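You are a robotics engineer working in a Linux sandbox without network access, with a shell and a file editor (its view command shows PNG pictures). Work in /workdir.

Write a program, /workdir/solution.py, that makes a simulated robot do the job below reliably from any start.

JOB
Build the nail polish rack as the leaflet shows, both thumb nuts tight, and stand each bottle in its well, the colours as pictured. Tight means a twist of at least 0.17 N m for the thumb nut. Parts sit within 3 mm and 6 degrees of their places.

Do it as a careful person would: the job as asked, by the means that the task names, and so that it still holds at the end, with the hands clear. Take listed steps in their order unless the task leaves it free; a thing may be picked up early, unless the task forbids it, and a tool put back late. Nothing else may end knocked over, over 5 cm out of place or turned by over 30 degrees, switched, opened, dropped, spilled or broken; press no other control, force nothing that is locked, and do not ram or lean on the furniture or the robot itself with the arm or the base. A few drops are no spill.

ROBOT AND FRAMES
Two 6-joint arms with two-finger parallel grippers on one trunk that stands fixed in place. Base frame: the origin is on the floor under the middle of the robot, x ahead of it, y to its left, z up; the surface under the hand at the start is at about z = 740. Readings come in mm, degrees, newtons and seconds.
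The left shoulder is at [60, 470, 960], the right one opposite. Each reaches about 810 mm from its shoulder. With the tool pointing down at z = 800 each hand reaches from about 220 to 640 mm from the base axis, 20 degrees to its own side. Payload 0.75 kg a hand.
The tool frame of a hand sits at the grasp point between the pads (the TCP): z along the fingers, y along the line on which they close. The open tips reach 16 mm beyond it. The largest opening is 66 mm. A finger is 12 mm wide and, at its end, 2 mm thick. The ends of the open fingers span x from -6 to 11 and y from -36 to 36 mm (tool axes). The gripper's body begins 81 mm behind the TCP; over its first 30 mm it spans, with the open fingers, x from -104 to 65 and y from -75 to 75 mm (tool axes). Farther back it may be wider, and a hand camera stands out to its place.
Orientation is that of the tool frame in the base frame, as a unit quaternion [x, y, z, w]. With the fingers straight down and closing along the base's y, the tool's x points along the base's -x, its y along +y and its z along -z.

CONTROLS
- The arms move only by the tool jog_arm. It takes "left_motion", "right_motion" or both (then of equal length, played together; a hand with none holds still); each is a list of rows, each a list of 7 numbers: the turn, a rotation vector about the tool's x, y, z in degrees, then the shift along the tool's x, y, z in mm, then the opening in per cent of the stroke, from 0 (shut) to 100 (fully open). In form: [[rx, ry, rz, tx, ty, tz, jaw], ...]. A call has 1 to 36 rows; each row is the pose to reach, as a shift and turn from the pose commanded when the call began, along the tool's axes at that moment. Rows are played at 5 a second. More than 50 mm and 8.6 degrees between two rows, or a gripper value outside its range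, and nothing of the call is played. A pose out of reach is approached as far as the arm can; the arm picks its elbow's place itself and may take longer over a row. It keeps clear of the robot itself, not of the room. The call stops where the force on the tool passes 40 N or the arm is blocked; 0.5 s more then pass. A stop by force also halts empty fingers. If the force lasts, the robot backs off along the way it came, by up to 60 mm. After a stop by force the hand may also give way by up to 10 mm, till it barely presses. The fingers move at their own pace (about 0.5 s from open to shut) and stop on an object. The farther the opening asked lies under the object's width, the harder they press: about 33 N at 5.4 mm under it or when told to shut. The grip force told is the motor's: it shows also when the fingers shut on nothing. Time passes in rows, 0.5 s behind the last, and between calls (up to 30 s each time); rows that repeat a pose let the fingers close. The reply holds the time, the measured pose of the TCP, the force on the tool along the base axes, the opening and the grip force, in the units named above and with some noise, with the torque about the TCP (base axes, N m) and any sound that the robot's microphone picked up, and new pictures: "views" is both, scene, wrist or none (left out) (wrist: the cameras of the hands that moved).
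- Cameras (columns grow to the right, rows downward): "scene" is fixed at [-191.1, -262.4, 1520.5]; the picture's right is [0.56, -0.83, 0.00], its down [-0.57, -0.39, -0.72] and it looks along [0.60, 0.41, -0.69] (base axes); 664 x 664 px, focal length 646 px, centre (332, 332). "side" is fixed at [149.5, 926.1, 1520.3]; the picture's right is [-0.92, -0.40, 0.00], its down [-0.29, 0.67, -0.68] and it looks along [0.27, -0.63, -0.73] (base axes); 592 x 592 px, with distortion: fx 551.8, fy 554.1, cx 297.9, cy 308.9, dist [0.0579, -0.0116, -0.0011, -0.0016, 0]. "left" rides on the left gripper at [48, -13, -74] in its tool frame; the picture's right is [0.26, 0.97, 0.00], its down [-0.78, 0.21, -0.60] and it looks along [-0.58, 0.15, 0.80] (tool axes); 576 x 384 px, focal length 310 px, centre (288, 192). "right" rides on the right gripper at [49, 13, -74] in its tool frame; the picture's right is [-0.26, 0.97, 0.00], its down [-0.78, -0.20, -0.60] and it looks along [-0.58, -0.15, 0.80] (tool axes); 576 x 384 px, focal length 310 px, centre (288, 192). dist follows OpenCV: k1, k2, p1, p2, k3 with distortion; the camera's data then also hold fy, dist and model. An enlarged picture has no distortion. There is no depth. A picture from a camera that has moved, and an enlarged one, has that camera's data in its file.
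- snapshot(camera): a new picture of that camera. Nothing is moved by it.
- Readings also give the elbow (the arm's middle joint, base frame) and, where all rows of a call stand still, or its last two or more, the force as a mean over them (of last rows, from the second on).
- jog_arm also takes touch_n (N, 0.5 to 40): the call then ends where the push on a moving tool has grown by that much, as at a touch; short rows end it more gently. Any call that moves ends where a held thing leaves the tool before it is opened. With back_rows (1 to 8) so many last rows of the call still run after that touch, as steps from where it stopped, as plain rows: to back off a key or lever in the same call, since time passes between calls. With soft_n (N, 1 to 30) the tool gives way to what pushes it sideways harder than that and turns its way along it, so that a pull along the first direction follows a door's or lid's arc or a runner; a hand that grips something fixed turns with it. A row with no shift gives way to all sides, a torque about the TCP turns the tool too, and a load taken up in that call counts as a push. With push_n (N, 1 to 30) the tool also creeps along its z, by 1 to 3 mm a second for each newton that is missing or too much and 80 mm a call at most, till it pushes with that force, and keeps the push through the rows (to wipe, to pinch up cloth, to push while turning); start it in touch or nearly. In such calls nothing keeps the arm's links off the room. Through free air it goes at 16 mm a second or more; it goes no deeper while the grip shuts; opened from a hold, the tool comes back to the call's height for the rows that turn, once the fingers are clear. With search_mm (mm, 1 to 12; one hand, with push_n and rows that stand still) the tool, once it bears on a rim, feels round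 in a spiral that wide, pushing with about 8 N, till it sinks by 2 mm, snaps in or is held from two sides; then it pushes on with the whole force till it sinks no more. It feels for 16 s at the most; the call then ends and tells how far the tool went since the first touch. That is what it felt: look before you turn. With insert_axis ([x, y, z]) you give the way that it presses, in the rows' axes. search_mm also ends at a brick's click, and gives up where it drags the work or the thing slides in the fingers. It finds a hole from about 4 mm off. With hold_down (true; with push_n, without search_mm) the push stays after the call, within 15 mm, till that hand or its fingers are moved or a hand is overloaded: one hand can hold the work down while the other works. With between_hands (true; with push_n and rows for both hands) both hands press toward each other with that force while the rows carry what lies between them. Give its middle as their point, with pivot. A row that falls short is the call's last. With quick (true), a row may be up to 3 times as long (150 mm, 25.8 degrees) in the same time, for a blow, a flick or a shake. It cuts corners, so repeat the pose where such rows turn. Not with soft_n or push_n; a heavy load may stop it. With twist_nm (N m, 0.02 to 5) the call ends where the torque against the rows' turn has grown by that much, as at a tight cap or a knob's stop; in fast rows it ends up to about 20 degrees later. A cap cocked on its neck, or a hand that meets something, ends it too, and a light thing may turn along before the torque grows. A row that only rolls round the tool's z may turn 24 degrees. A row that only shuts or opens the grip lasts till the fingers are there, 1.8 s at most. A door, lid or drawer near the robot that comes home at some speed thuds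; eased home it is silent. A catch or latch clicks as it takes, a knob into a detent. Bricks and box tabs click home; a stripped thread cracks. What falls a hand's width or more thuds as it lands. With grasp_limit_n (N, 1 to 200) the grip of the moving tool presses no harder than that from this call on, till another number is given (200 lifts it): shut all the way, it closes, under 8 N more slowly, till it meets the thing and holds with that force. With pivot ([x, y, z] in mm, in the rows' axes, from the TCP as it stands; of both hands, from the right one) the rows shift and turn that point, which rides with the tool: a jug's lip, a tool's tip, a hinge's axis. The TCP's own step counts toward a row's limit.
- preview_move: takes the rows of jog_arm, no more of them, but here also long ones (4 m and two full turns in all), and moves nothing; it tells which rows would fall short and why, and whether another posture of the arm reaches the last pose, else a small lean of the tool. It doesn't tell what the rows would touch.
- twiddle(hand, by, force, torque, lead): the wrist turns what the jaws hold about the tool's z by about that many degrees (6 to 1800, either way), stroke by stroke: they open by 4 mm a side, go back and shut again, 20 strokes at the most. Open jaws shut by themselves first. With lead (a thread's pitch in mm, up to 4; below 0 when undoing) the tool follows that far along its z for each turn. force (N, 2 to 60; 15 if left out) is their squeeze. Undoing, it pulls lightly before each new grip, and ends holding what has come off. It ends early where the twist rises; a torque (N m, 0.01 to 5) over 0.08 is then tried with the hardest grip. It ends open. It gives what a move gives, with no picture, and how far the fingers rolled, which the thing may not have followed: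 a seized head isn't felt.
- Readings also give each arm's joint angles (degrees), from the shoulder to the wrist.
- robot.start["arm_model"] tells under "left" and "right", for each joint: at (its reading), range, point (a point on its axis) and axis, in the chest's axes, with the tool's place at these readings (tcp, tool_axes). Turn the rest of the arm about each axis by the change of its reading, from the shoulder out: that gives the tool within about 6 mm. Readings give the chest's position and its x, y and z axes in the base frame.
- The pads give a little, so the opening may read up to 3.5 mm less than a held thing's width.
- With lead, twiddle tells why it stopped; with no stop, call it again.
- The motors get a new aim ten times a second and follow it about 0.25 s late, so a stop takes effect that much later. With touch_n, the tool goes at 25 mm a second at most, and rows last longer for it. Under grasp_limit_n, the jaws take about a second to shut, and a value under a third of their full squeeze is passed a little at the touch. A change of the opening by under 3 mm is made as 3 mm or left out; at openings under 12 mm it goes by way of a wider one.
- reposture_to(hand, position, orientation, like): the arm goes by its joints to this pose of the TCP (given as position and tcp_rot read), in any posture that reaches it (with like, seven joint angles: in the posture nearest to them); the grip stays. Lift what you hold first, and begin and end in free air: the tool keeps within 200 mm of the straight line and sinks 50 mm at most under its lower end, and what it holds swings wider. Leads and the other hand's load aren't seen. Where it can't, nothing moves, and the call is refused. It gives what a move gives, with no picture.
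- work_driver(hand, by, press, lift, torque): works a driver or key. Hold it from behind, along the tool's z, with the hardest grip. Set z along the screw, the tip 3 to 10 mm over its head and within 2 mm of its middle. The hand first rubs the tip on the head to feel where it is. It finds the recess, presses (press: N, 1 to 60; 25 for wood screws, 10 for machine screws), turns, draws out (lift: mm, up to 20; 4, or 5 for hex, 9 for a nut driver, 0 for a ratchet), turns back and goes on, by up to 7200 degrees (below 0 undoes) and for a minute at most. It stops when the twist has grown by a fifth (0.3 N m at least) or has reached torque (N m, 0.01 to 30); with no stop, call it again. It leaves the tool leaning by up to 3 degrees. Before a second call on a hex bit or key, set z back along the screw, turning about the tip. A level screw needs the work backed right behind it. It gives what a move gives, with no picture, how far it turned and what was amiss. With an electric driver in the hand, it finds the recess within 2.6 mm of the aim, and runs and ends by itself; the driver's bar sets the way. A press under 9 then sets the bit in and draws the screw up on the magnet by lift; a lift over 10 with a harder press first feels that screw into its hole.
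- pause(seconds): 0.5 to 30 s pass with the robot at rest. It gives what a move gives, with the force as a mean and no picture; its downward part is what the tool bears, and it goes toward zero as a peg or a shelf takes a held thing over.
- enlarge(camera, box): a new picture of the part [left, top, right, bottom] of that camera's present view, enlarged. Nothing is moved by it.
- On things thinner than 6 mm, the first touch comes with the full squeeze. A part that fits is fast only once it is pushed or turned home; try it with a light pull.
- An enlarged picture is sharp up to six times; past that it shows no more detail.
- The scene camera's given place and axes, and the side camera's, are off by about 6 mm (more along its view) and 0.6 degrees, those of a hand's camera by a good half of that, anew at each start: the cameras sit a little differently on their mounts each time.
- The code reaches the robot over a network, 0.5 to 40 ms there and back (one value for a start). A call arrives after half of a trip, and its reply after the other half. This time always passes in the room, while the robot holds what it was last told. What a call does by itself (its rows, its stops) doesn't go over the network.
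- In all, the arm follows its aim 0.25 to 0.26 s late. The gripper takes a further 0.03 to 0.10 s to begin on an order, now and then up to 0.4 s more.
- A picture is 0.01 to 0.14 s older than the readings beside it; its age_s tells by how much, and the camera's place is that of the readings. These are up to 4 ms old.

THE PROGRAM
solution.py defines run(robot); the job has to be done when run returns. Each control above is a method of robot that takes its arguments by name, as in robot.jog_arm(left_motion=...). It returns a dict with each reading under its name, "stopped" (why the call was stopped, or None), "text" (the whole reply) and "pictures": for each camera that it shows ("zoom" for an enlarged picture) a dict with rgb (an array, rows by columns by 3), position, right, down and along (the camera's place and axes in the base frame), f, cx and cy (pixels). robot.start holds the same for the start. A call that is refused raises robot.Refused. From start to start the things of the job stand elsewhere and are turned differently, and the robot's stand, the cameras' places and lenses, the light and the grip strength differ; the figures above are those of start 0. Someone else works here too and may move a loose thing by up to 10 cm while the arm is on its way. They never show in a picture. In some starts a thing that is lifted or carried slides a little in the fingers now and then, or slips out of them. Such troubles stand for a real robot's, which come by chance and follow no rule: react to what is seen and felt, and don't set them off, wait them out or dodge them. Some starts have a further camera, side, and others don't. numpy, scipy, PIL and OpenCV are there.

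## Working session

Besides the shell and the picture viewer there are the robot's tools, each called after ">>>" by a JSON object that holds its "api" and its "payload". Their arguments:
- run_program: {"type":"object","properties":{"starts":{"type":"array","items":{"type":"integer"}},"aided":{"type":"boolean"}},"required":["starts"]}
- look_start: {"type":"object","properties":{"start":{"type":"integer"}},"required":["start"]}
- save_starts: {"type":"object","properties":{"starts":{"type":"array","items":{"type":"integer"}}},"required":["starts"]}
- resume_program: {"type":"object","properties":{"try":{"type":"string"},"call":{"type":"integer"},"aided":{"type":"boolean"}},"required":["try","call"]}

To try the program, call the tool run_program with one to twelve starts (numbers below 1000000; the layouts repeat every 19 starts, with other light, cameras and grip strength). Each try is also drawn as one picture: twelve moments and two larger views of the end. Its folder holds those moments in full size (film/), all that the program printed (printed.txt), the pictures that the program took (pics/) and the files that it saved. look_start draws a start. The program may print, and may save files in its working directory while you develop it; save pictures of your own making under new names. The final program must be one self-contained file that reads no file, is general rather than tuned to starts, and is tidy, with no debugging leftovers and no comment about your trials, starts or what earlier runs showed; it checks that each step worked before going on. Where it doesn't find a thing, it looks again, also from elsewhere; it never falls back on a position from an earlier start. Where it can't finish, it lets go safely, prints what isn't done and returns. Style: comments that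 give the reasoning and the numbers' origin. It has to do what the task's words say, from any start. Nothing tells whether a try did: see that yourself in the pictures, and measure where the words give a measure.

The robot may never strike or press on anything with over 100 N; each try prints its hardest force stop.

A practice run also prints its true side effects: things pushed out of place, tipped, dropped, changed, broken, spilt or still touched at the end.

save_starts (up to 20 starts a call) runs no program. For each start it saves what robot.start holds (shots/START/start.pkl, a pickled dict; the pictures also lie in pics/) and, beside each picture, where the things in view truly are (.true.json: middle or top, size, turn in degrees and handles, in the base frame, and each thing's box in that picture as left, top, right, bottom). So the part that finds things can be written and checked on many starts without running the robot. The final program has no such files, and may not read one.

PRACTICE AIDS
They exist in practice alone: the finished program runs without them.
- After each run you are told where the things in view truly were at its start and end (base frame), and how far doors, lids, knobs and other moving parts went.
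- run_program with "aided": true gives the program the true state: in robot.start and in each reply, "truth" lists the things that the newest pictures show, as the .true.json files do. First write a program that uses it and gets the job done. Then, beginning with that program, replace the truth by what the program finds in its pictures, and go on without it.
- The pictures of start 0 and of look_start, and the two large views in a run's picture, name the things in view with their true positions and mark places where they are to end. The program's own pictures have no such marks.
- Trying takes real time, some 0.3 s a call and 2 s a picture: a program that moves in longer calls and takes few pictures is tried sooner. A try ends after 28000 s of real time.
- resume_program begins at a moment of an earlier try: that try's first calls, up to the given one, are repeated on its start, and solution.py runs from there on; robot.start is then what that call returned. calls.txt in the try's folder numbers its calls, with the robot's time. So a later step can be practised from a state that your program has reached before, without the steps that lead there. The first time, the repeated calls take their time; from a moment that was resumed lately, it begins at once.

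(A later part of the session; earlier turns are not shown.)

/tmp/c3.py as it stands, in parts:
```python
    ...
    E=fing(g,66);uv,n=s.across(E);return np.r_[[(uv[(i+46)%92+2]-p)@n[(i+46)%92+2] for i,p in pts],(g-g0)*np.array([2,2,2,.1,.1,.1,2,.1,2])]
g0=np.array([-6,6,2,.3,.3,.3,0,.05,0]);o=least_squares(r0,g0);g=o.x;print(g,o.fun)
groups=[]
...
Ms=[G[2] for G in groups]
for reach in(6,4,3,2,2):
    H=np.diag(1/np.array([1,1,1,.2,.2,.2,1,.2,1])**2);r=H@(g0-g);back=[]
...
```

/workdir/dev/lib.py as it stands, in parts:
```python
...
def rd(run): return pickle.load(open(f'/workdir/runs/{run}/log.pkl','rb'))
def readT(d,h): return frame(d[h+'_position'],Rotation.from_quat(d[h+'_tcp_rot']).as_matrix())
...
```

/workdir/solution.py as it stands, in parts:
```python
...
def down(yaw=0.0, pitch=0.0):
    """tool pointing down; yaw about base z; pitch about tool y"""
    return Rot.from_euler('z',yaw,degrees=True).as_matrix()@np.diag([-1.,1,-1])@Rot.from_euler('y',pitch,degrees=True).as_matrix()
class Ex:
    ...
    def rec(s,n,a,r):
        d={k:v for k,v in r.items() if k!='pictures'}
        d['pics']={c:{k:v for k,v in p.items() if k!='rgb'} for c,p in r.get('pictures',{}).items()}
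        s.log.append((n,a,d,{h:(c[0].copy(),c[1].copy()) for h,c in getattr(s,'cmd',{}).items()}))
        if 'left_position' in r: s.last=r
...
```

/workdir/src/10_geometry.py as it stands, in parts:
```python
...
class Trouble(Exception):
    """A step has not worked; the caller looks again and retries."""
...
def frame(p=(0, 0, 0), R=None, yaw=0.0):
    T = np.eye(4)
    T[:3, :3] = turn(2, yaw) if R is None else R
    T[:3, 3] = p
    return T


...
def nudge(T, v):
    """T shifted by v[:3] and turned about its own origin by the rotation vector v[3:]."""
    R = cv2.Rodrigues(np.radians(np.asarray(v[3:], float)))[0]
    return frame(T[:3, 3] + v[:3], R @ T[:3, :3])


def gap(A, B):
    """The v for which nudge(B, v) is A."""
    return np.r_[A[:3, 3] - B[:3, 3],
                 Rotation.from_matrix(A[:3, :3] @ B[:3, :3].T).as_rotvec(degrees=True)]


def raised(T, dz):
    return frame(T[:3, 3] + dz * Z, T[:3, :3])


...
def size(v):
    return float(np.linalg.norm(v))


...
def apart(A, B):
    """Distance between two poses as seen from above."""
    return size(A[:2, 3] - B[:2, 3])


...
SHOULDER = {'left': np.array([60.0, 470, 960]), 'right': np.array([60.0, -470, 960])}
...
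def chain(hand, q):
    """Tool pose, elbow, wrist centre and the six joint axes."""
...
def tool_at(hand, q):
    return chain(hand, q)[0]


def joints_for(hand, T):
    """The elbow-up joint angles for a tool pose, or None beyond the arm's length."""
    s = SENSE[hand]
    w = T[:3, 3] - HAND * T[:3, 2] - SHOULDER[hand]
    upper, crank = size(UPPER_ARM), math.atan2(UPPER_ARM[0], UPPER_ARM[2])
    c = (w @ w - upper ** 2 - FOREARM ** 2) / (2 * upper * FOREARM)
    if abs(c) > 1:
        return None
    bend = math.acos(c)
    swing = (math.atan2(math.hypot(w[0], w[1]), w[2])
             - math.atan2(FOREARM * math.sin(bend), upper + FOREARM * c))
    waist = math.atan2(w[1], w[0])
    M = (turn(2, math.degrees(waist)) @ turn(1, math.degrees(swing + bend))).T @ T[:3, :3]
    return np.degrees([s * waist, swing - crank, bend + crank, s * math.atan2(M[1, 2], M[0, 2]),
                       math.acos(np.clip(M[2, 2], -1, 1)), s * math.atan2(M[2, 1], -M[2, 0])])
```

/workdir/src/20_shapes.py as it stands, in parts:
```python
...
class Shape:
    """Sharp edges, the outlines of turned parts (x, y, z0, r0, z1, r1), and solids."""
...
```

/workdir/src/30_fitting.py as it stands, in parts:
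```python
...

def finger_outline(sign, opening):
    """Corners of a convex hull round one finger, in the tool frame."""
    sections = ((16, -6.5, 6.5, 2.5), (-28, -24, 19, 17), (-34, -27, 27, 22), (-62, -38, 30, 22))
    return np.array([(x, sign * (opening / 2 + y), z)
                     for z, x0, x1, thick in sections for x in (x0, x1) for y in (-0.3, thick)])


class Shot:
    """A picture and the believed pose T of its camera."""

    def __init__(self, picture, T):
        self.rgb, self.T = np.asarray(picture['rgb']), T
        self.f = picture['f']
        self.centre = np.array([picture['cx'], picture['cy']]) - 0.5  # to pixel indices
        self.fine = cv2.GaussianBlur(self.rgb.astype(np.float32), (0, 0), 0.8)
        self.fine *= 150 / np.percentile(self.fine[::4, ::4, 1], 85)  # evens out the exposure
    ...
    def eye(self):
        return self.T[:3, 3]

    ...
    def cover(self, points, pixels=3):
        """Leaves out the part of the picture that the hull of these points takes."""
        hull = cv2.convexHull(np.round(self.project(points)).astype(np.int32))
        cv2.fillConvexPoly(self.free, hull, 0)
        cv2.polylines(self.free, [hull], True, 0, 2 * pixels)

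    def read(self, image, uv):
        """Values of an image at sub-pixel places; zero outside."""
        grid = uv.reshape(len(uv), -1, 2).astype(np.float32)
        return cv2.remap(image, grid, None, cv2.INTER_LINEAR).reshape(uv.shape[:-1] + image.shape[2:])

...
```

```bash
cd /workdir; sed -i 's/g=o.x;print(g,o.fun)/g=np.array([-2.5,7.03,1.756,0.209,0.356,0.411,0.3,0.098,-0.161]);g0=g.copy()/; s/in(6,4,3,2,2)/in(3,2,2,2,2,2)/' /tmp/c3.py; python3 /tmp/c3.py | tail -4
```

```text
[-2.279, 7.253, 2.346, 0.206, 0.361, 0.421, 0.063, 0.1, -0.112] 0.06785518426939238
[-2.277, 7.251, 2.356, 0.206, 0.361, 0.42, 0.062, 0.1, -0.111] 0.07188590558173319
[-2.283, 7.251, 2.347, 0.206, 0.361, 0.42, 0.064, 0.1, -0.11] 0.07104577416826624
[-0.04  0.04  0.04 -0.   -0.    0.1 ] [1.98 1.94 2.58 0.17 0.15 0.38] [-0.84 -0.81  5.06 -0.07  0.11 -0.09]
```

View /tmp/m.png

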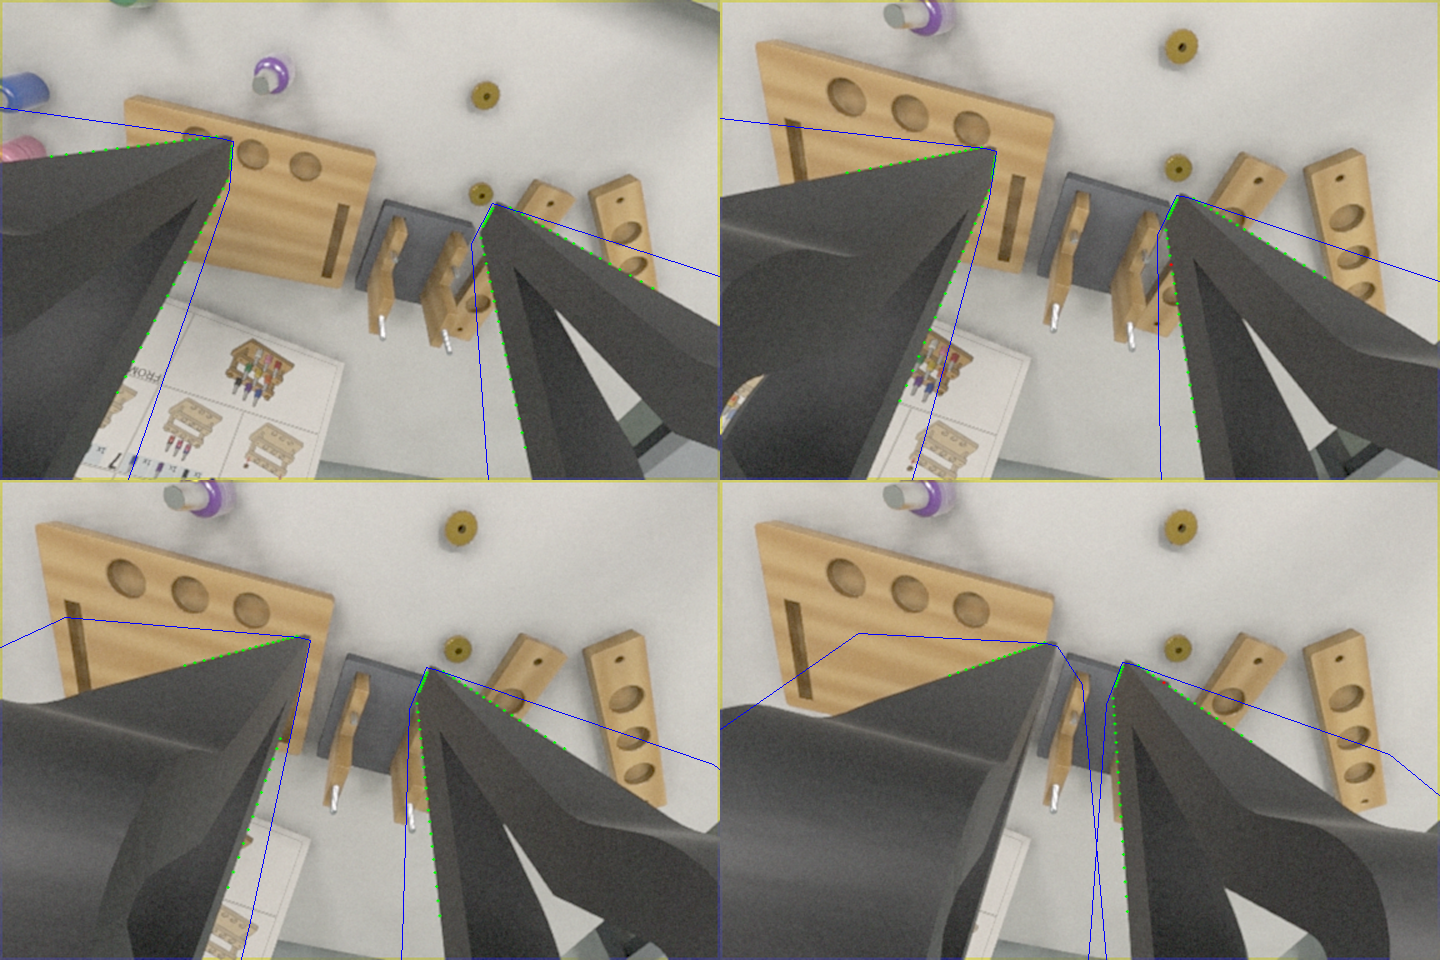

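```bash
cd /workdir; python3 - <<'E'
s=open('src/30_fitting.py').read()
a=s.index('def finger_outline');b=s.index('class Shot')
s=s[:a]+'''def finger_hulls(opening):
    """Convex pieces of both fingers (blade and knuckle), as corners in the tool frame."""
    blade = ((16.3, -2.5, 7.5, 0, 2.5), (-34, -20.5, 18, 5, 23.5), (-60, -30, 23, 7.5, 26))
    knuckle = ((-33, 0, 23, 5, 26), (-44, 0, 28, 5, 28), (-60, 0, 28, 7, 28))
    return [np.array([(x, s * (opening / 2 + y), z) for z, x0, x1, y0, y1 in piece
                      for x in (x0, x1) for y in (y0, y1)])
            for s in (-1, 1) for piece in (blade, knuckle)]


def finger_shape(opening):
    """The straight outlines of the fingers, as measured in the hand cameras' pictures."""
    edges = []
    for s in (-1, 1):
        y = s * opening / 2
        edges += [line((-2.3, y, 16), (7.25, y, 16), -s * Y, Z, step=1.2),
                  line((-2.3, y, 16), (-20.35, y + s * 4.95, -34), -s * Y, -X, step=2.5),
                  line((7.25, y + s * 2.4, 16), (14.67, y + s * 17.52, -20), X, s * Y, step=2)]
    return Shape(edges, [])


'''+s[b:]
open('src/30_fitting.py','w').write(s)
E
cat > src/50_arm.py <<'E'


# -------------------------------------------------------------------- arms

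class Arm:
    """One arm: its calibration, its pictures and its moves.

    The readings are off by a nearly constant angle at each joint; `offsets`
    holds these, and `pose` and all goals are true poses. Friction leaves each
    joint short of its aim, so the aim leads the goal by the joint's play.
    """

    def __init__(self, job, hand):
        self.job, self.hand = job, hand
        self.offsets = np.zeros(6)
        self.aim = self.read_pose()
        self.jaw = 100.0
        self.given_mount = inv(self.aim) @ camera_pose(job.robot.start['pictures'][hand])
        self.mount = self.given_mount
        # Aim minus reading of a joint that has come to rest from below, and from above.
        self.lead_up = np.array([0.2, 0.6, 0.4, 0.2, 0.3, 0.3])
        self.lead_down = np.array([-0.2, -1.8, -0.4, -0.2, -0.3, -0.3])
        self.load = None  # the thing in the fingers
        self.grip = None  # its pose in the tool frame

    def reading(self, name):
        return self.job.last[f'{self.hand}_{name}']

    def read_pose(self):
        return frame(self.reading('position'), Rotation.from_quat(self.reading('tcp_rot')).as_matrix())

    @property
    def joints(self):
        """True joint angles. The pose is read more finely than the angles, so it refines them."""
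        q = np.delete(self.reading('joint angles'), 2)
        fine = joints_for(self.hand, self.read_pose())
        return (fine if fine is not None and np.abs(fine - q).max() < 0.5 else q) + self.offsets

    @property
    def pose(self):
        return tool_at(self.hand, self.joints)

    @property
    def opening(self):
        return self.reading('opening')

    def shot(self, picture=None):
        """A picture of the hand camera with the fingers masked out."""
        if picture is None:
            picture = self.job.call('snapshot', camera=self.hand)['pictures'][self.hand]
        shot = Shot(picture, self.pose @ self.mount)
        shot.arm, shot.tool, shot.joints = self, self.pose, self.joints - self.offsets
        for hull in finger_hulls(self.opening):
            shot.cover(put(shot.tool, hull), 2)
        return shot

    def send(self, aims, **options):
        """Plays aims (poses as the robot reckons them), one a row, in as few calls as may be."""
        rows, last = [], self.aim
        for aim in aims:
            step = gap(aim, last)
            n = math.ceil(max(size(step[:3]) / 49, size(step[3:]) / 8.4, 1))
            rows += [nudge(last, step * k / n) for k in range(1, n + 1)]
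            last = aim
        for first in range(0, len(rows), 36):
            part, origin = rows[first:first + 36], inv(self.aim)
            steps = [gap(origin @ aim, np.eye(4)) for aim in part]
            motion = [[*map(float, v[3:]), *map(float, v[:3]), self.jaw] for v in steps]
            reply = self.job.call('jog_arm', **{self.hand + '_motion': motion}, **options)
            self.aim = part[-1]
            if reply['stopped']:
                self.aim = self.read_pose()
                raise Trouble(f'the {self.hand} arm was stopped: {reply["stopped"]}')

    def follow(self, path, hold=2, learn=True):
        """Moves through true joint angles, one set a row."""
        before = self.joints
        lead = joints_for(self.hand, self.aim) + self.offsets - before
        aims, at, way = [], before.copy(), np.zeros(6)
        for q in path:
            moves = np.abs(q - at) > JOINT_GRAIN
            way[moves], at[moves] = np.sign(q - at)[moves], q[moves]
            lead = np.where(way > 0, self.lead_up, np.where(way < 0, self.lead_down, lead))
            aims.append(tool_at(self.hand, np.where(way == 0, before, q) + lead - self.offsets))
        self.send(aims + aims[-1:] * hold)
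        if learn:
            # What a joint ends short of its goal was missing from its lead.
            short = np.clip(path[-1] - self.joints, -0.6, 0.6)
            self.lead_up += 0.8 * short * (way > 0)
            self.lead_down += 0.8 * short * (way < 0)

    def line(self, T, step=20.0, start=None):
        """True joint angles along the straight way to T, `step` mm or a fifth of that in degrees apart."""
        start = self.pose if start is None else start
        v = gap(T, start)
        n = math.ceil(max(size(v[:3]) / step, size(v[3:]) * 5 / step, 1))
        path = [joints_for(self.hand, nudge(start, v * k / n)) for k in range(1, n + 1)]
        if any(q is None for q in path):
            raise Trouble('out of reach')
        return path

    def glide(self, T, step=20.0, hold=2, learn=True):
        self.follow(self.line(T, step), hold, learn)


JOINT_GRAIN = np.array([0.03, 0.06, 0.05, 0.06, 0.06, 0.08])


def camera_pose(picture):
    u, _, vt = np.linalg.svd(np.array([picture['right'], picture['down'], picture['along']]).T)
    return frame(picture['position'], u @ vt)
E
cat > dev/rec.py <<'E'

# ---- dev harness
import pickle,time,traceback
class Rec:
    def __init__(s,robot): s.r=robot;s.start=robot.start;s.Refused=robot.Refused;s.log=[];s.add('start',{},robot.start)
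    def add(s,n,a,r):
        d={k:v for k,v in r.items() if k!='pictures'};d['pics']={c:{k:v for k,v in p.items() if k!='rgb'} for c,p in r.get('pictures',{}).items()};s.log.append((n,a,d,None))
    def __getattr__(s,n):
        def f(**a):
            r=getattr(s.r,n)(**a);s.add(n,a,r);return r
        return f
def run(robot):
    np.set_printoptions(suppress=True,linewidth=200,precision=2)
    r=Rec(robot);t=time.time()
    try: main(r)
    except Exception: print(traceback.format_exc()[-1500:])
    finally: pickle.dump(r.log,open('log.pkl','wb'));print('real',round(time.time()-t),'sim',r.log[-1][2].get('time'),'calls',len(r.log))
E
cat > dev/b.sh <<'E'
#!/bin/bash
cd /workdir; cat src/*.py dev/rec.py "$@" > solution.py; python3 -m py_compile solution.py
E
chmod +x dev/b.sh
cat > dev/e4.py <<'E'
class J:
    def __init__(s,robot): s.robot=robot;s.last=robot.start
    def call(s,n,**a):
        r=getattr(s.robot,n)(**a)
        if 'left_position' in r: s.last=r
        return r
def main(robot):
    j=J(robot);a=Arm(j,'left');rng=np.random.default_rng(0)
    def show(tag,T):
        print(tag,j.last['time'],gap(a.pose,T),'dq',a.joints-joints_for('left',T),'lead',joints_for('left',a.aim)-a.joints)
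    for p in([330,200,960],[340,10,940],[330,420,930]):
        T=frame(p,down(-30));a.glide(T,35);show('far',T)
        for k in range(3): j.call('pause',seconds=.5);show('  wait',T)
        for n in range(4):
            T=nudge(T,np.r_[rng.normal(0,2,2),-8,rng.normal(0,.5,3)]);a.glide(T,10);show(' step',T)
            for k in range(2): a.glide(T);show('   again',T)
    print(a.lead_up,a.lead_down)
    T=a.read_pose();T=raised(T,20)
    r=j.call('reposture_to',hand='left',position=T[:3,3].tolist(),orientation=Rotation.from_matrix(T[:3,:3]).as_quat().tolist(),like=list(a.reading('joint angles')));a.aim=T;show('repost',T);print(r['text'][:300])
    a.send([T]*3);show('same',T)
    r=j.call('snapshot',camera='left');print(r.keys())
E
dev/b.sh dev/e4.py
```

```text
(no output)
```

>>> {"api": "run_program", "payload": {"starts": [5], "aided": true}}

```text
start 5: the program ran to its end; ended at 60 s after 51 calls; force stops 0; side effects: none; picture: runs/008_start5/film.png
truly, at the start (base frame, mm): rack base middle [403.0, 100.0, 751.0], turned -90.0 degrees; stepped rack side middle [496.0, 341.0, 804.0], turned -90.0 degrees; rack tier middle [299.0, 386.0, 749.0], turned 11.0 degrees; stepped rack side middle [495.0, 275.0, 804.0], turned -90.0 degrees; rack tier middle [419.0, 527.0, 749.0], turned 29.0 degrees; red nail polish middle [454.0, -218.0, 779.0], turned -2.0 degrees; pink nail polish middle [531.0, -90.0, 779.0], turned 92.0 degrees; white nail polish middle [321.0, -101.0, 779.0], turned 134.0 degrees; orange nail polish middle [255.0, -53.0, 779.0], turned 62.0 degrees; yellow nail polish middle [386.0, -236.0, 779.0], turned 55.0 degrees; green nail polish middle [406.0, -108.0, 779.0], turned -51.0 degrees; blue nail polish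 middle [526.0, -272.0, 779.0], turned -15.0 degrees; purple nail polish middle [357.0, -314.0, 779.0], turned 71.0 degrees; black nail polish middle [250.0, 32.0, 779.0], turned 167.0 degrees; thumb nut middle [261.0, 157.0, 746.0], turned 177.0 degrees; thumb nut middle [285.0, 279.0, 746.0], turned 9.0 degrees
truly, at the end (base frame, mm): rack base middle [403.0, 100.0, 751.0], turned -90.0 degrees; stepped rack side middle [496.0, 341.0, 804.0], turned -90.0 degrees; rack tier middle [299.0, 386.0, 749.0], turned 11.0 degrees; stepped rack side middle [495.0, 275.0, 804.0], turned -90.0 degrees; rack tier middle [419.0, 527.0, 749.0], turned 29.0 degrees; red nail polish middle [454.0, -218.0, 779.0], turned -2.0 degrees; pink nail polish middle [531.0, -90.0, 779.0], turned 92.0 degrees; white nail polish middle [321.0, -101.0, 779.0], turned 134.0 degrees; orange nail polish middle [255.0, -53.0, 779.0], turned 62.0 degrees; yellow nail polish middle [386.0, -236.0, 779.0], turned 55.0 degrees; green nail polish middle [406.0, -108.0, 779.0], turned -51.0 degrees; blue nail polish middle [526.0, -272.0, 779.0], turned -15.0 degrees; purple nail polish middle [357.0, -314.0, 779.0], turned 71.0 degrees; black nail polish middle [250.0, 32.0, 779.0], turned 167.0 degrees; thumb nut middle [261.0, 157.0, 746.0], turned 177.0 degrees; thumb nut middle [285.0, 279.0, 746.0], turned 9.0 degrees
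47]
  wait 43.9 [ 0.3  -1.9   7.1  -1.13 -1.12 -0.02] dq [-0.29 -1.37 -0.1   1.02  0.18 -0.75] lead [ 0.29 -0.66  0.32 -0.9  -0.13  0.48]
 step 45.2 [-3.18 -1.23  0.3  -0.64  0.19 -0.15] dq [-0.11 -0.52  0.47  0.75  0.12 -0.61] lead [ 0.31  0.97 -0.09 -1.11 -0.08  0.74]
   again 46.4 [-0.78 -0.93 -0.8   0.09  0.24 -0.15] dq [ 0.25  0.13  0.04 -0.05  0.08  0.13] lead [ 0.03  0.74 -0.65 -0.79 -0.14  0.48]
   again 47.5 [ 0.42 -0.03  4.5  -0.21 -0.87 -0.15] dq [-0.05 -0.95 -0.    0.05  0.05 -0.23] lead [ 0.25 -0.6  -0.61 -0.89 -0.17  0.43]
 step 48.8 [ 1.75 -0.44  0.6   0.06 -0.21 -0.12] dq [ 0.1   0.14 -0.28 -0.11 -0.05  0.04] lead [-0.02  0.63  0.29 -0.69 -0.11  0.47]
   again 49.9 [ 0.15 -3.14  0.2  -0.82  0.02  0.37] dq [ 0.04  0.02 -0.08  0.93 -0.07 -0.06] lead [ 0.2  -1.09  0.31 -0.78 -0.09  0.56]
   again 51.0 [ 0.15 -0.54  0.3  -0.16 -0.15  0.03] dq [ 0.01 -0.1   0.04  0.15 -0.12 -0.03] lead [ 0.2  -0.97  0.25 -0.86  0.08  0.54]
 step 52.1 [ 0.13  1.67 -0.8   0.04 -0.17  0.31] dq [-0.3  -0.04  0.22 -0.08 -0.34  0.06] lead [ 0.31  0.7   0.04 -0.74  0.22  0.32]
   again 53.2 [ 0.63 -0.93 -0.4  -0.08 -0.14  0.06] dq [ 0.13  0.09 -0.01  0.06 -0.22  0.16] lead [ 0.12  0.56 -0.63 -0.39  0.28  0.22]
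   again 54.4 [ 0.83 -1.73  0.8  -0.33 -0.19 -0.04] dq [ 0.11 -0.05 -0.14  0.33 -0.06 -0.11] lead [ 0.09 -1.04 -0.5  -0.66  0.3   0.45]
 step 55.5 [ 0.24  0.31  1.6   0.01 -0.14  0.16] dq [-0.05 -0.24 -0.11 -0.03  0.21  0.11] lead [ 0.12  0.92  0.19 -0.73 -0.06  0.36]
   again 56.6 [ 0.14  0.31 -0.8   0.01 -0.13  0.02] dq [-0.05  0.03  0.15 -0.05 -0.31  0.01] lead [ 0.19  0.85  0.02 -0.71  0.29  0.42]
   again 57.7 [-0.36  0.51 -1.2   0.01  0.34  0.17] dq [-0.13  0.28 -0.02  0.06  0.08  0.  ] lead [ 0.31  0.6  -0.61 -0.82  0.2   0.42]
[ 0.29  0.85  0.05 -0.38  0.22  0.38] [ 0.11 -1.05 -0.61 -0.74  0.23  0.42]
repost 58.5 [ -5.     1.1  -11.3    0.57   2.1    0.  ] dq [ 0.09  1.71  0.75 -0.18 -0.28  0.19] lead [-0.09 -1.71 -0.75  0.18  0.28 -0.19]
time: 58.5
left_position: [323.0, 426.0, 905.5]
left_tcp_rot: [0.259, 0.965, 0.014, -0.035]
left_contact_force: [0.6, 0.4, -1.9]
left_ft_torque: [-0.02, -0.11, -0.06]
left_opening: 65.9
left_gripper_force: 0.0
left_joint angles: [10.9, -6.3, 0.0, 128.5, -2.1, 61.7, -18.1]
left_elbow: [86.0, 464.9, 1
same 59.6 [ -4.8    1.3  -10.8    0.57   2.1    0.  ] dq [ 0.04  1.68  0.67 -0.18 -0.17  0.14] lead [-0.04 -1.68 -0.67  0.18  0.17 -0.14]
dict_keys(['stopped', 'text', 'taken', 'truth', 'pictures'])
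real 61 sim None calls 52
```

```bash
cd /workdir; head -38 runs/008_start5/printed.txt | cut -c1-170
```

```text
far 2.0 [ 0.1   0.2   2.7  -0.14 -0.08  0.2 ] dq [-0.05 -0.26 -0.19  0.04  0.3   0.14] lead [-0.15  0.86  0.59 -0.24 -0.6  -0.44]
  wait 3.0 [ 0.1   0.4   2.3  -0.03 -0.11  0.2 ] dq [-0.02 -0.23 -0.16 -0.06  0.28  0.2 ] lead [-0.18  0.83  0.56 -0.14 -0.58 -0.5 ]
  wait 4.0 [-0.   0.6  1.8  0.   0.   0.2] dq [-0.06 -0.18 -0.12  0.    0.3   0.14] lead [-0.14  0.78  0.52 -0.2  -0.6  -0.44]
  wait 5.0 [-0.1  0.7  1.5  0.   0.   0.2] dq [-0.06 -0.19 -0.05  0.    0.24  0.14] lead [-0.14  0.79  0.45 -0.2  -0.54 -0.44]
 step 6.2 [-0.35 -0.44 -0.7   0.26 -0.09 -0.22] dq [ 0.21  0.13 -0.03 -0.26  0.03  0.08] lead [-0.01  0.68  0.59  0.03 -0.56 -0.49]
   again 7.3 [-0.25 -1.44  2.8  -0.55 -0.46 -0.22] dq [ 0.15 -0.46  0.06  0.06 -0.31 -0.1 ] lead [-0.3  -1.34  0.49  0.14 -0.22 -0.31]
   again 8.4 [-0.05 -0.04 -0.9  -0.26  0.17  0.61] dq [-0.15  0.01  0.16  0.32 -0.24  0.36] lead [-0.12  0.69 -0.56 -0.35  0.54 -0.06]
 step 9.5 [ 0.83  0.26 -1.7   0.03 -0.16 -0.21] dq [-0.04  0.13  0.18 -0.15 -0.39 -0.19] lead [ 0.07  0.57  0.4  -0.14 -0.16 -0.28]
   again 10.7 [-0.17  0.06  1.4  -0.22 -0.21 -0.07] dq [ 0.01 -0.31  0.13  0.01 -0.13 -0.06] lead [ 0.06 -1.12 -0.66  0.14  0.62  0.07]
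   again 11.8 [-1.27 -0.44 -0.5   0.15  0.28 -0.06] dq [ 0.13  0.12 -0.06  0.1   0.25  0.03] lead [-0.07  0.48 -0.58  0.05  0.35 -0.02]
 step 12.9 [ 0.27  0.27 -1.6   0.23  0.34  0.05] dq [-0.1   0.36 -0.16  0.08  0.21 -0.07] lead [-0.06 -1.54  0.6   0.06 -0.45 -0.24]
   again 14.0 [-0.13  0.07 -0.3   0.03  0.04 -0.17] dq [ 0.    0.03  0.03  0.01 -0.   -0.17] lead [ 0.06 -1.5   0.54 -0.17 -0.4  -0.15]
   again 15.1 [ 0.57 -0.13  0.4  -0.06 -0.29 -0.17] dq [ 0.04 -0.09  0.05 -0.17 -0.21 -0.07] lead [ 0.02 -1.38  0.52  0.01 -0.2   0.13]
 step 16.3 [ 0.14 -0.74  1.5  -0.15 -0.07 -0.22] dq [ 0.04 -0.1  -0.18  0.06  0.12 -0.2 ] lead [ 0.02  0.6   0.72  0.02 -0.52  0.32]
   again 17.4 [-0.36 -0.14 -0.1   0.03  0.12  0.03] dq [ 0.02  0.04 -0.04  0.07  0.1   0.03] lead [-0.1   0.54  0.72  0.01 -0.6   0.25]
   again 18.5 [-0.36  0.26 -0.4   0.03  0.12  0.14] dq [-0.02  0.01  0.06  0.07  0.02  0.09] lead [-0.05  0.56  0.62 -0.24 -0.6   0.18]
far 20.6 [ 2.4   1.3  -2.    0.33 -0.09  0.09] dq [-0.2   0.3  -0.16 -0.25  0.09 -0.1 ] lead [ 0.23  0.24 -0.43  0.02  0.3   0.35]
  wait 21.6 [ 2.5   1.2  -1.9   0.33 -0.09  0.09] dq [-0.2   0.34 -0.25 -0.25  0.14 -0.1 ] lead [ 0.23  0.21 -0.34  0.02  0.25  0.35]
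  wait 22.6 [ 2.6   1.   -1.8   0.33 -0.09  0.09] dq [-0.2   0.4  -0.38 -0.25  0.21 -0.1 ] lead [ 0.23  0.14 -0.21  0.02  0.18  0.35]
  wait 23.7 [ 2.7   0.9  -1.7   0.33 -0.09  0.09] dq [-0.2   0.44 -0.47 -0.25  0.26 -0.1 ] lead [ 0.23  0.1  -0.12  0.02  0.13  0.36]
 step 24.8 [ 0.46  0.37 -9.    0.45  0.27  0.11] dq [-0.06  0.68  0.51 -0.01 -0.66  0.05] lead [-0.03 -2.17  0.21  0.04  0.06  0.28]
   again 25.9 [-0.04 -0.33 -2.3   0.39  0.05  0.11] dq [ 0.08  0.46 -0.38 -0.17  0.28  0.21] lead [ 0.1  -2.43 -0.08  0.2   0.04  0.12]
   again 27.0 [ 0.36 -0.83  2.9  -0.17 -0.28 -0.36] dq [ 0.07 -0.09 -0.4  -0.15  0.2  -0.28] lead [-0.11 -2.25  0.71  0.19 -0.32  0.02]
 step 28.4 [ 0.27  1.55 -1.3   0.18 -0.02  0.12] dq [-0.07 -0.14  0.5  -0.11 -0.22  0.06] lead [-0.03  0.45  0.12  0.27 -0.06  0.24]
   again 29.5 [-0.13  1.25 -2.8   0.24  0.2   0.25] dq [-0.08  0.06  0.43  0.05 -0.18  0.17] lead [ 0.19  0.36 -0.59  0.2   0.28  0.12]
   again 30.6 [ 0.17 -0.45  2.2  -0.07 -0.07  0.12] dq [ 0.02 -0.02 -0.38 -0.03  0.31  0.14] lead [ 0.16 -2.24 -0.12  0.28 -0.06 -0.18]
 step 31.9 [ 0.99 -0.13  1.8  -0.04 -0.09 -0.1 ] dq [-0.06  0.03 -0.4  -0.06  0.29 -0.16] lead [ 0.23  0.34  0.62  0.27 -0.39 -0.05]
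   again 33.0 [ 0.49  0.47 -1.6  -0.04 -0.09 -0.1 ] dq [-0.05 -0.06  0.41 -0.06 -0.44 -0.15] lead [0.26 0.43 0.13 0.27 0.11 0.4 ]
   again 34.2 [-1.01  0.47 -1.7   0.24  0.07 -0.11] dq [ 0.09  0.03  0.27 -0.06 -0.06 -0.01] lead [ 0.16  0.34 -0.46  0.27  0.06  0.38]
 step 35.3 [ 0.38  0.68  1.8  -0.19  0.05  0.45] dq [-0.13 -0.29  0.18  0.14 -0.03  0.31] lead [ 0.02  0.63 -0.58  0.11  0.05  0.07]
   again 36.4 [ 0.58  0.68 -1.8   0.25 -0.06  0.2 ] dq [-0.02  0.16  0.06 -0.19 -0.04  0.21] lead [ 0.2   0.42 -0.61  0.16  0.06 -0.35]
   again 37.5 [-0.12 -1.12  2.5  -0.39 -0.26 -0.13] dq [ 0.08 -0.27  0.02 -0.01 -0.21 -0.05] lead [ 0.1  -1.98 -0.62  0.15  0.23 -0.26]
far 40.9 [ 1.1  -2.2   7.3  -1.16 -1.23 -0.02] dq [-0.26 -1.31 -0.21  1.03  0.1  -0.73] lead [ 0.26 -0.72  0.42 -0.91 -0.06  0.46]
  wait 41.9 [ 0.8  -2.1   7.2  -1.13 -1.12 -0.02] dq [-0.26 -1.28 -0.21  1.02  0.2  -0.73] lead [ 0.26 -0.75  0.43 -0.9  -0.15  0.46]
  wait 42.9 [ 0.5  -2.    7.2  -1.13 -1.12 -0.02] dq [-0.27 -1.34 -0.16  1.02  0.2  -0.74] lead [ 0.27 -0.69  0.37 -0.9  -0.15  0.47]
  wait 43.9 [ 0.3  -1.9   7.1  -1.13 -1.12 -0.02] dq [-0.29 -1.37 -0.1   1.02  0.18 -0.75] lead [ 0.29 -0.66  0.32 -0.9  -0.13  0.48]
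 step 45.2 [-3.18 -1.23  0.3  -0.64  0.19 -0.15] dq [-0.11 -0.52  0.47  0.75  0.12 -0.61] lead [ 0.31  0.97 -0.09 -1.11 -0.08  0.74]
   again 46.4 [-0.78 -0.93 -0.8   0.09  0.24 -0.15] dq [ 0.25  0.13  0.04 -0.05  0.08  0.13] lead [ 0.03  0.74 -0.65 -0.79 -0.14  0.48]
```

```bash
cd /workdir; python3 - <<'E'
s=open('src/10_geometry.py').read()
s=s.replace('''def joints_for(hand, T):''','''def jacobian(hand, q, point):
    """Shift of a point that rides on the tool, and the tool's turn, per degree of each joint."""
    _, elbow, wrist, axes = chain(hand, q)
    pivots = np.array([SHOULDER[hand], SHOULDER[hand], elbow, wrist, wrist, wrist])
    return np.vstack([np.radians(np.cross(axes, point - pivots)).T, axes.T])


def joints_for(hand, T):''')
open('src/10_geometry.py','w').write(s)
s=open('src/50_arm.py').read()
a=s.index('        """True joint angles. The pose');b=s.index('    @property\n    def pose')
s=s[:a]+'''        """True joint angles, from the read angles and pose, each weighted by its rounding."""
        q, T = np.delete(self.reading('joint angles'), 2), self.read_pose()
        weight = 0.035 / np.array([0.1, 0.1, 0.1, 0.05, 0.05, 0.05])
        J = weight[:, None] * jacobian(self.hand, q, T[:3, 3])
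        miss = weight * gap(T, tool_at(self.hand, q))
        return q + np.linalg.solve(J.T @ J + np.eye(6), J.T @ miss) + self.offsets

'''+s[b:]
open('src/50_arm.py','w').write(s)
E
cat > /tmp/c4.py <<'E'
exec(open('/workdir/dev/lib.py').read())
L=rd('008_start5');aim=readT(L[0][2],'left')
class A(Arm):
    def __init__(s,d): s.hand='left';s.offsets=np.zeros(6);s.job=type('J',(),{'last':d})
q0=A(L[0][2]).joints
for n,a,d,_ in L[1:-3]:
    if n=='jog_arm':
        r=a['left_motion'][-1];aim=aim@nudge(np.eye(4),np.r_[r[3:6],r[:3]])
    q=A(d).joints;ld=joints_for('left',aim)-q
    print(n[0],' | '.join(f'{m:6.2f}{l:6.2f}' for m,l in zip(q-q0,ld)),d['left_contact_force']);q0=q
E
python3 /tmp/c4.py
```

```text
j  -5.05 -0.14 |   0.60  0.83 |  22.73  0.64 |  -0.05 -0.23 | -24.09 -0.67 | -34.78 -0.41 [1.0, -0.9, 2.2]
p  -0.00 -0.14 |   0.01  0.82 |   0.06  0.58 |  -0.03 -0.20 |  -0.03 -0.64 |   0.00 -0.41 [0.9, -0.2, 1.8]
p  -0.01 -0.12 |   0.03  0.79 |   0.06  0.52 |   0.01 -0.21 |  -0.05 -0.59 |  -0.01 -0.41 [0.3, -0.6, 1.5]
p  -0.00 -0.12 |   0.05  0.75 |   0.01  0.51 |  -0.00 -0.21 |   0.01 -0.60 |  -0.00 -0.41 [0.1, -0.7, 1.4]
j   0.36  0.02 |   0.95  0.70 |   0.78  0.56 |  -0.42 -0.03 |  -1.41 -0.53 |  -0.27 -0.35 [0.3, -0.2, 1.7]
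j  -0.06 -0.28 |  -0.56 -1.34 |   0.06  0.50 |   0.31  0.09 |  -0.31 -0.23 |  -0.12 -0.23 [4.1, -4.6, -0.8]
j  -0.24 -0.16 |   0.52  0.64 |   0.03 -0.49 |   0.15 -0.28 |   0.18  0.43 |   0.52 -0.04 [-3.1, 3.3, -1.1]
j   0.01  0.10 |   0.39  0.56 |   1.28  0.41 |  -0.98 -0.19 |  -1.68 -0.17 |  -1.03 -0.23 [0.4, -0.8, 1.7]
j   0.02  0.11 |  -0.47 -1.09 |   0.00 -0.71 |   0.21  0.04 |   0.21  0.67 |   0.03  0.23 [2.6, -2.2, -1.9]
j   0.14 -0.03 |   0.49  0.45 |  -0.28 -0.53 |   0.05 -0.01 |   0.49  0.29 |   0.11  0.12 [-3.6, 3.8, -1.4]
j  -0.48 -0.04 |   0.00 -1.50 |   1.87  0.54 |   0.76  0.02 |  -2.78 -0.38 |  -1.21 -0.16 [3.9, -4.2, -0.7]
j   0.10  0.07 |  -0.24 -1.55 |   0.06  0.60 |  -0.09 -0.20 |  -0.08 -0.46 |  -0.09 -0.07 [4.2, -3.7, -1.2]
j   0.03  0.04 |  -0.18 -1.37 |   0.10  0.50 |  -0.18 -0.02 |  -0.26 -0.20 |   0.10  0.21 [3.8, -3.9, 0.1]
j   0.16  0.01 |   0.55  0.61 |   0.66  0.72 |   0.48  0.03 |  -1.08 -0.53 |   0.48  0.33 [1.0, -0.6, 2.8]
j  -0.00 -0.12 |   0.13  0.55 |   0.17  0.69 |  -0.01  0.03 |  -0.08 -0.56 |   0.28  0.21 [0.1, 0.1, 1.3]
j  -0.06 -0.05 |   0.01  0.54 |   0.04  0.65 |   0.02 -0.24 |   0.00 -0.63 |   0.01  0.20 [0.3, -0.5, 1.1]
j  13.58  0.22 |  31.93  0.22 | -53.32 -0.38 |  -0.59  0.05 |  22.07  0.25 |  14.62  0.40 [-5.7, 7.8, -1.5]
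p  -0.02  0.24 |   0.03  0.19 |  -0.07 -0.31 |   0.06 -0.01 |   0.02  0.23 |  -0.01  0.41 [-5.0, 6.9, -1.1]
p   0.00  0.24 |   0.00  0.19 |  -0.02 -0.29 |   0.00 -0.01 |  -0.02  0.24 |   0.00  0.41 [-3.8, 6.9, -1.4]
p  -0.00  0.24 |   0.06  0.13 |  -0.13 -0.16 |  -0.00 -0.01 |   0.09  0.15 |  -0.00  0.41 [-4.0, 6.3, -1.9]
j  -0.08 -0.05 |  -0.44 -2.21 |   3.73  0.28 |   0.51  0.07 |  -3.16  0.00 |   0.45  0.21 [4.7, -8.1, 0.1]
j   0.12  0.11 |  -0.24 -2.45 |  -0.86 -0.04 |  -0.10  0.17 |   0.91  0.01 |   0.04  0.17 [-0.1, 1.4, -2.9]
j  -0.00 -0.11 |  -0.53 -2.29 |  -0.05  0.78 |  -0.00  0.18 |  -0.04 -0.39 |  -0.43  0.00 [4.2, -8.3, 1.1]
j  -0.12  0.01 |   0.02  0.41 |   2.31  0.20 |   0.16  0.18 |  -2.40 -0.14 |   0.41  0.28 [1.3, -1.4, 2.9]
j   0.03  0.19 |   0.18  0.35 |  -0.03 -0.57 |   0.06  0.21 |  -0.01  0.24 |   0.12  0.16 [-2.9, 4.6, -0.4]
j   0.08  0.17 |  -0.05 -2.29 |  -0.89 -0.02 |  -0.03  0.24 |   0.57 -0.19 |  -0.02 -0.15 [-0.1, 1.7, -2.8]
j   0.03  0.24 |   0.04  0.43 |   1.57  0.46 |   0.23  0.25 |  -1.66 -0.24 |  -0.18  0.03 [1.8, -0.6, 2.9]
j   0.02  0.27 |   0.04  0.39 |   0.56  0.21 |  -0.01  0.25 |  -0.50  0.02 |   0.07  0.41 [1.0, -2.3, 2.1]
j   0.13  0.18 |   0.02  0.36 |  -0.03 -0.50 |   0.01  0.24 |   0.28  0.07 |   0.11  0.42 [-3.8, 5.6, -0.4]
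j  -0.32  0.03 |   0.47  0.65 |   0.03 -0.61 |   0.53  0.13 |  -0.75  0.07 |   0.83  0.15 [-2.1, 5.0, 0.4]
j   0.08  0.23 |   0.45  0.42 |  -0.12 -0.62 |  -0.25  0.09 |  -0.00  0.07 |  -0.11 -0.25 [-3.8, 6.5, -1.2]
j   0.10  0.13 |  -0.36 -2.04 |  -0.18 -0.49 |   0.18  0.08 |  -0.03  0.10 |  -0.22 -0.20 [0.5, -1.4, -2.6]
j -48.24  0.22 | -51.22 -0.80 |  68.82  0.52 |  -0.08 -0.88 | -18.01 -0.18 | -49.81  0.42 [4.1, -1.1, -0.8]
p  -0.00  0.23 |  -0.06 -0.74 |   0.08  0.44 |  -0.01 -0.87 |   0.00 -0.18 |  -0.00  0.42 [3.0, 0.0, -0.4]
p  -0.00  0.23 |  -0.02 -0.72 |   0.03  0.41 |  -0.00 -0.87 |   0.02 -0.21 |  -0.00  0.42 [3.1, -0.1, 0.1]
p  -0.01  0.24 |  -0.03 -0.69 |   0.05  0.36 |  -0.00 -0.86 |  -0.02 -0.19 |  -0.00  0.42 [4.3, -1.2, -0.8]
j   0.05  0.29 |   1.33  1.00 |   1.81 -0.12 |  -0.94 -1.07 |  -1.37 -0.03 |   0.42  0.75 [1.0, 1.2, 1.2]
j   0.38 -0.00 |   0.67  0.75 |  -0.44 -0.68 |  -0.81 -0.74 |  -0.02 -0.11 |   0.79  0.44 [-2.2, 0.1, 1.0]
j  -0.29  0.21 |  -1.07 -0.60 |  -0.06 -0.61 |   0.09 -0.83 |   0.00 -0.17 |  -0.31  0.35 [1.0, -0.7, -1.4]
j   0.04  0.05 |   2.48  0.56 |   0.03  0.37 |  -0.93 -0.77 |  -0.62 -0.23 |   1.20  0.57 [-1.7, 0.8, 1.1]
j  -0.01  0.22 |  -0.19 -1.09 |   0.29  0.30 |   1.00 -0.81 |  -0.16 -0.07 |  -0.01  0.58 [3.5, 0.0, 0.4]
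j  -0.02  0.21 |  -0.17 -0.92 |   0.15  0.22 |  -0.80 -0.88 |  -0.05  0.10 |   0.01  0.57 [4.6, -1.1, -0.7]
j   0.14  0.30 |   1.42  0.66 |   0.54  0.07 |  -0.24 -0.71 |  -1.56  0.20 |  -0.09  0.33 [0.8, 0.3, 1.9]
j   0.38  0.17 |   0.15  0.51 |  -0.30 -0.55 |   0.25 -0.45 |   0.23  0.14 |  -0.00  0.33 [-4.2, 1.5, -0.2]
j   0.01  0.11 |  -0.18 -1.05 |  -0.06 -0.48 |   0.22 -0.68 |   0.06  0.27 |  -0.21  0.49 [0.0, -0.6, -2.7]
j  -0.03  0.14 |   0.54  0.89 |   1.07  0.22 |  -0.93 -0.76 |  -1.99 -0.08 |   0.40  0.40 [0.9, 0.2, 1.9]
j   0.02  0.20 |   0.27  0.80 |   0.26  0.05 |  -0.02 -0.74 |  -0.52  0.26 |  -0.03  0.38 [1.3, 0.1, 2.4]
j  -0.03  0.27 |   0.23  0.57 |  -0.17 -0.58 |   0.04 -0.77 |   0.40  0.17 |   0.03  0.35 [-3.3, 0.1, -0.4]
```

```bash
cd /workdir; cat > dev/e4.py <<'E'
class J:
    def __init__(s,robot): s.robot=robot;s.last=robot.start
    def call(s,n,**a):
        r=getattr(s.robot,n)(**a)
        if 'left_position' in r: s.last=r
        return r
def main(robot):
    j=J(robot);a=Arm(j,'left');rng=np.random.default_rng(0)
    T=a.read_pose()
    r=j.call('reposture_to',hand='left',position=T[:3,3].tolist(),orientation=Rotation.from_matrix(T[:3,:3]).as_quat().tolist(),like=list(a.reading('joint angles')));a.aim=T
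    def step(qa,hold=2):
        q0=a.joints;a.send([tool_at('left',qa)]*(1+hold));q=a.joints
        print(' | '.join(f'{m:6.2f}{l:6.2f}' for m,l in zip(q-q0,qa-q)))
    for p in([330,200,900],[340,10,940],[330,420,930]):
        T=frame(p,down(-30));a.glide(T,35,learn=False);qa=joints_for('left',a.aim);print(qa)
        H=np.array([.25,1.2,.5,.25,.4,.3])
        for sg,n in(([1,1,1,1,-1,1],3),([-1,-1,-1,-1,1,-1],3),([1,1,-1,-1,1,1],3),([-1,-1,1,1,-1,-1],3)):
            for k in range(n):
                qa=qa+np.array(sg)*(H*2 if k==0 else np.array([.15,.4,.3,.2,.3,.2]));step(qa,hold=2 if k<2 else 0)
E
dev/b.sh dev/e4.py
```

```text
(no output)
```

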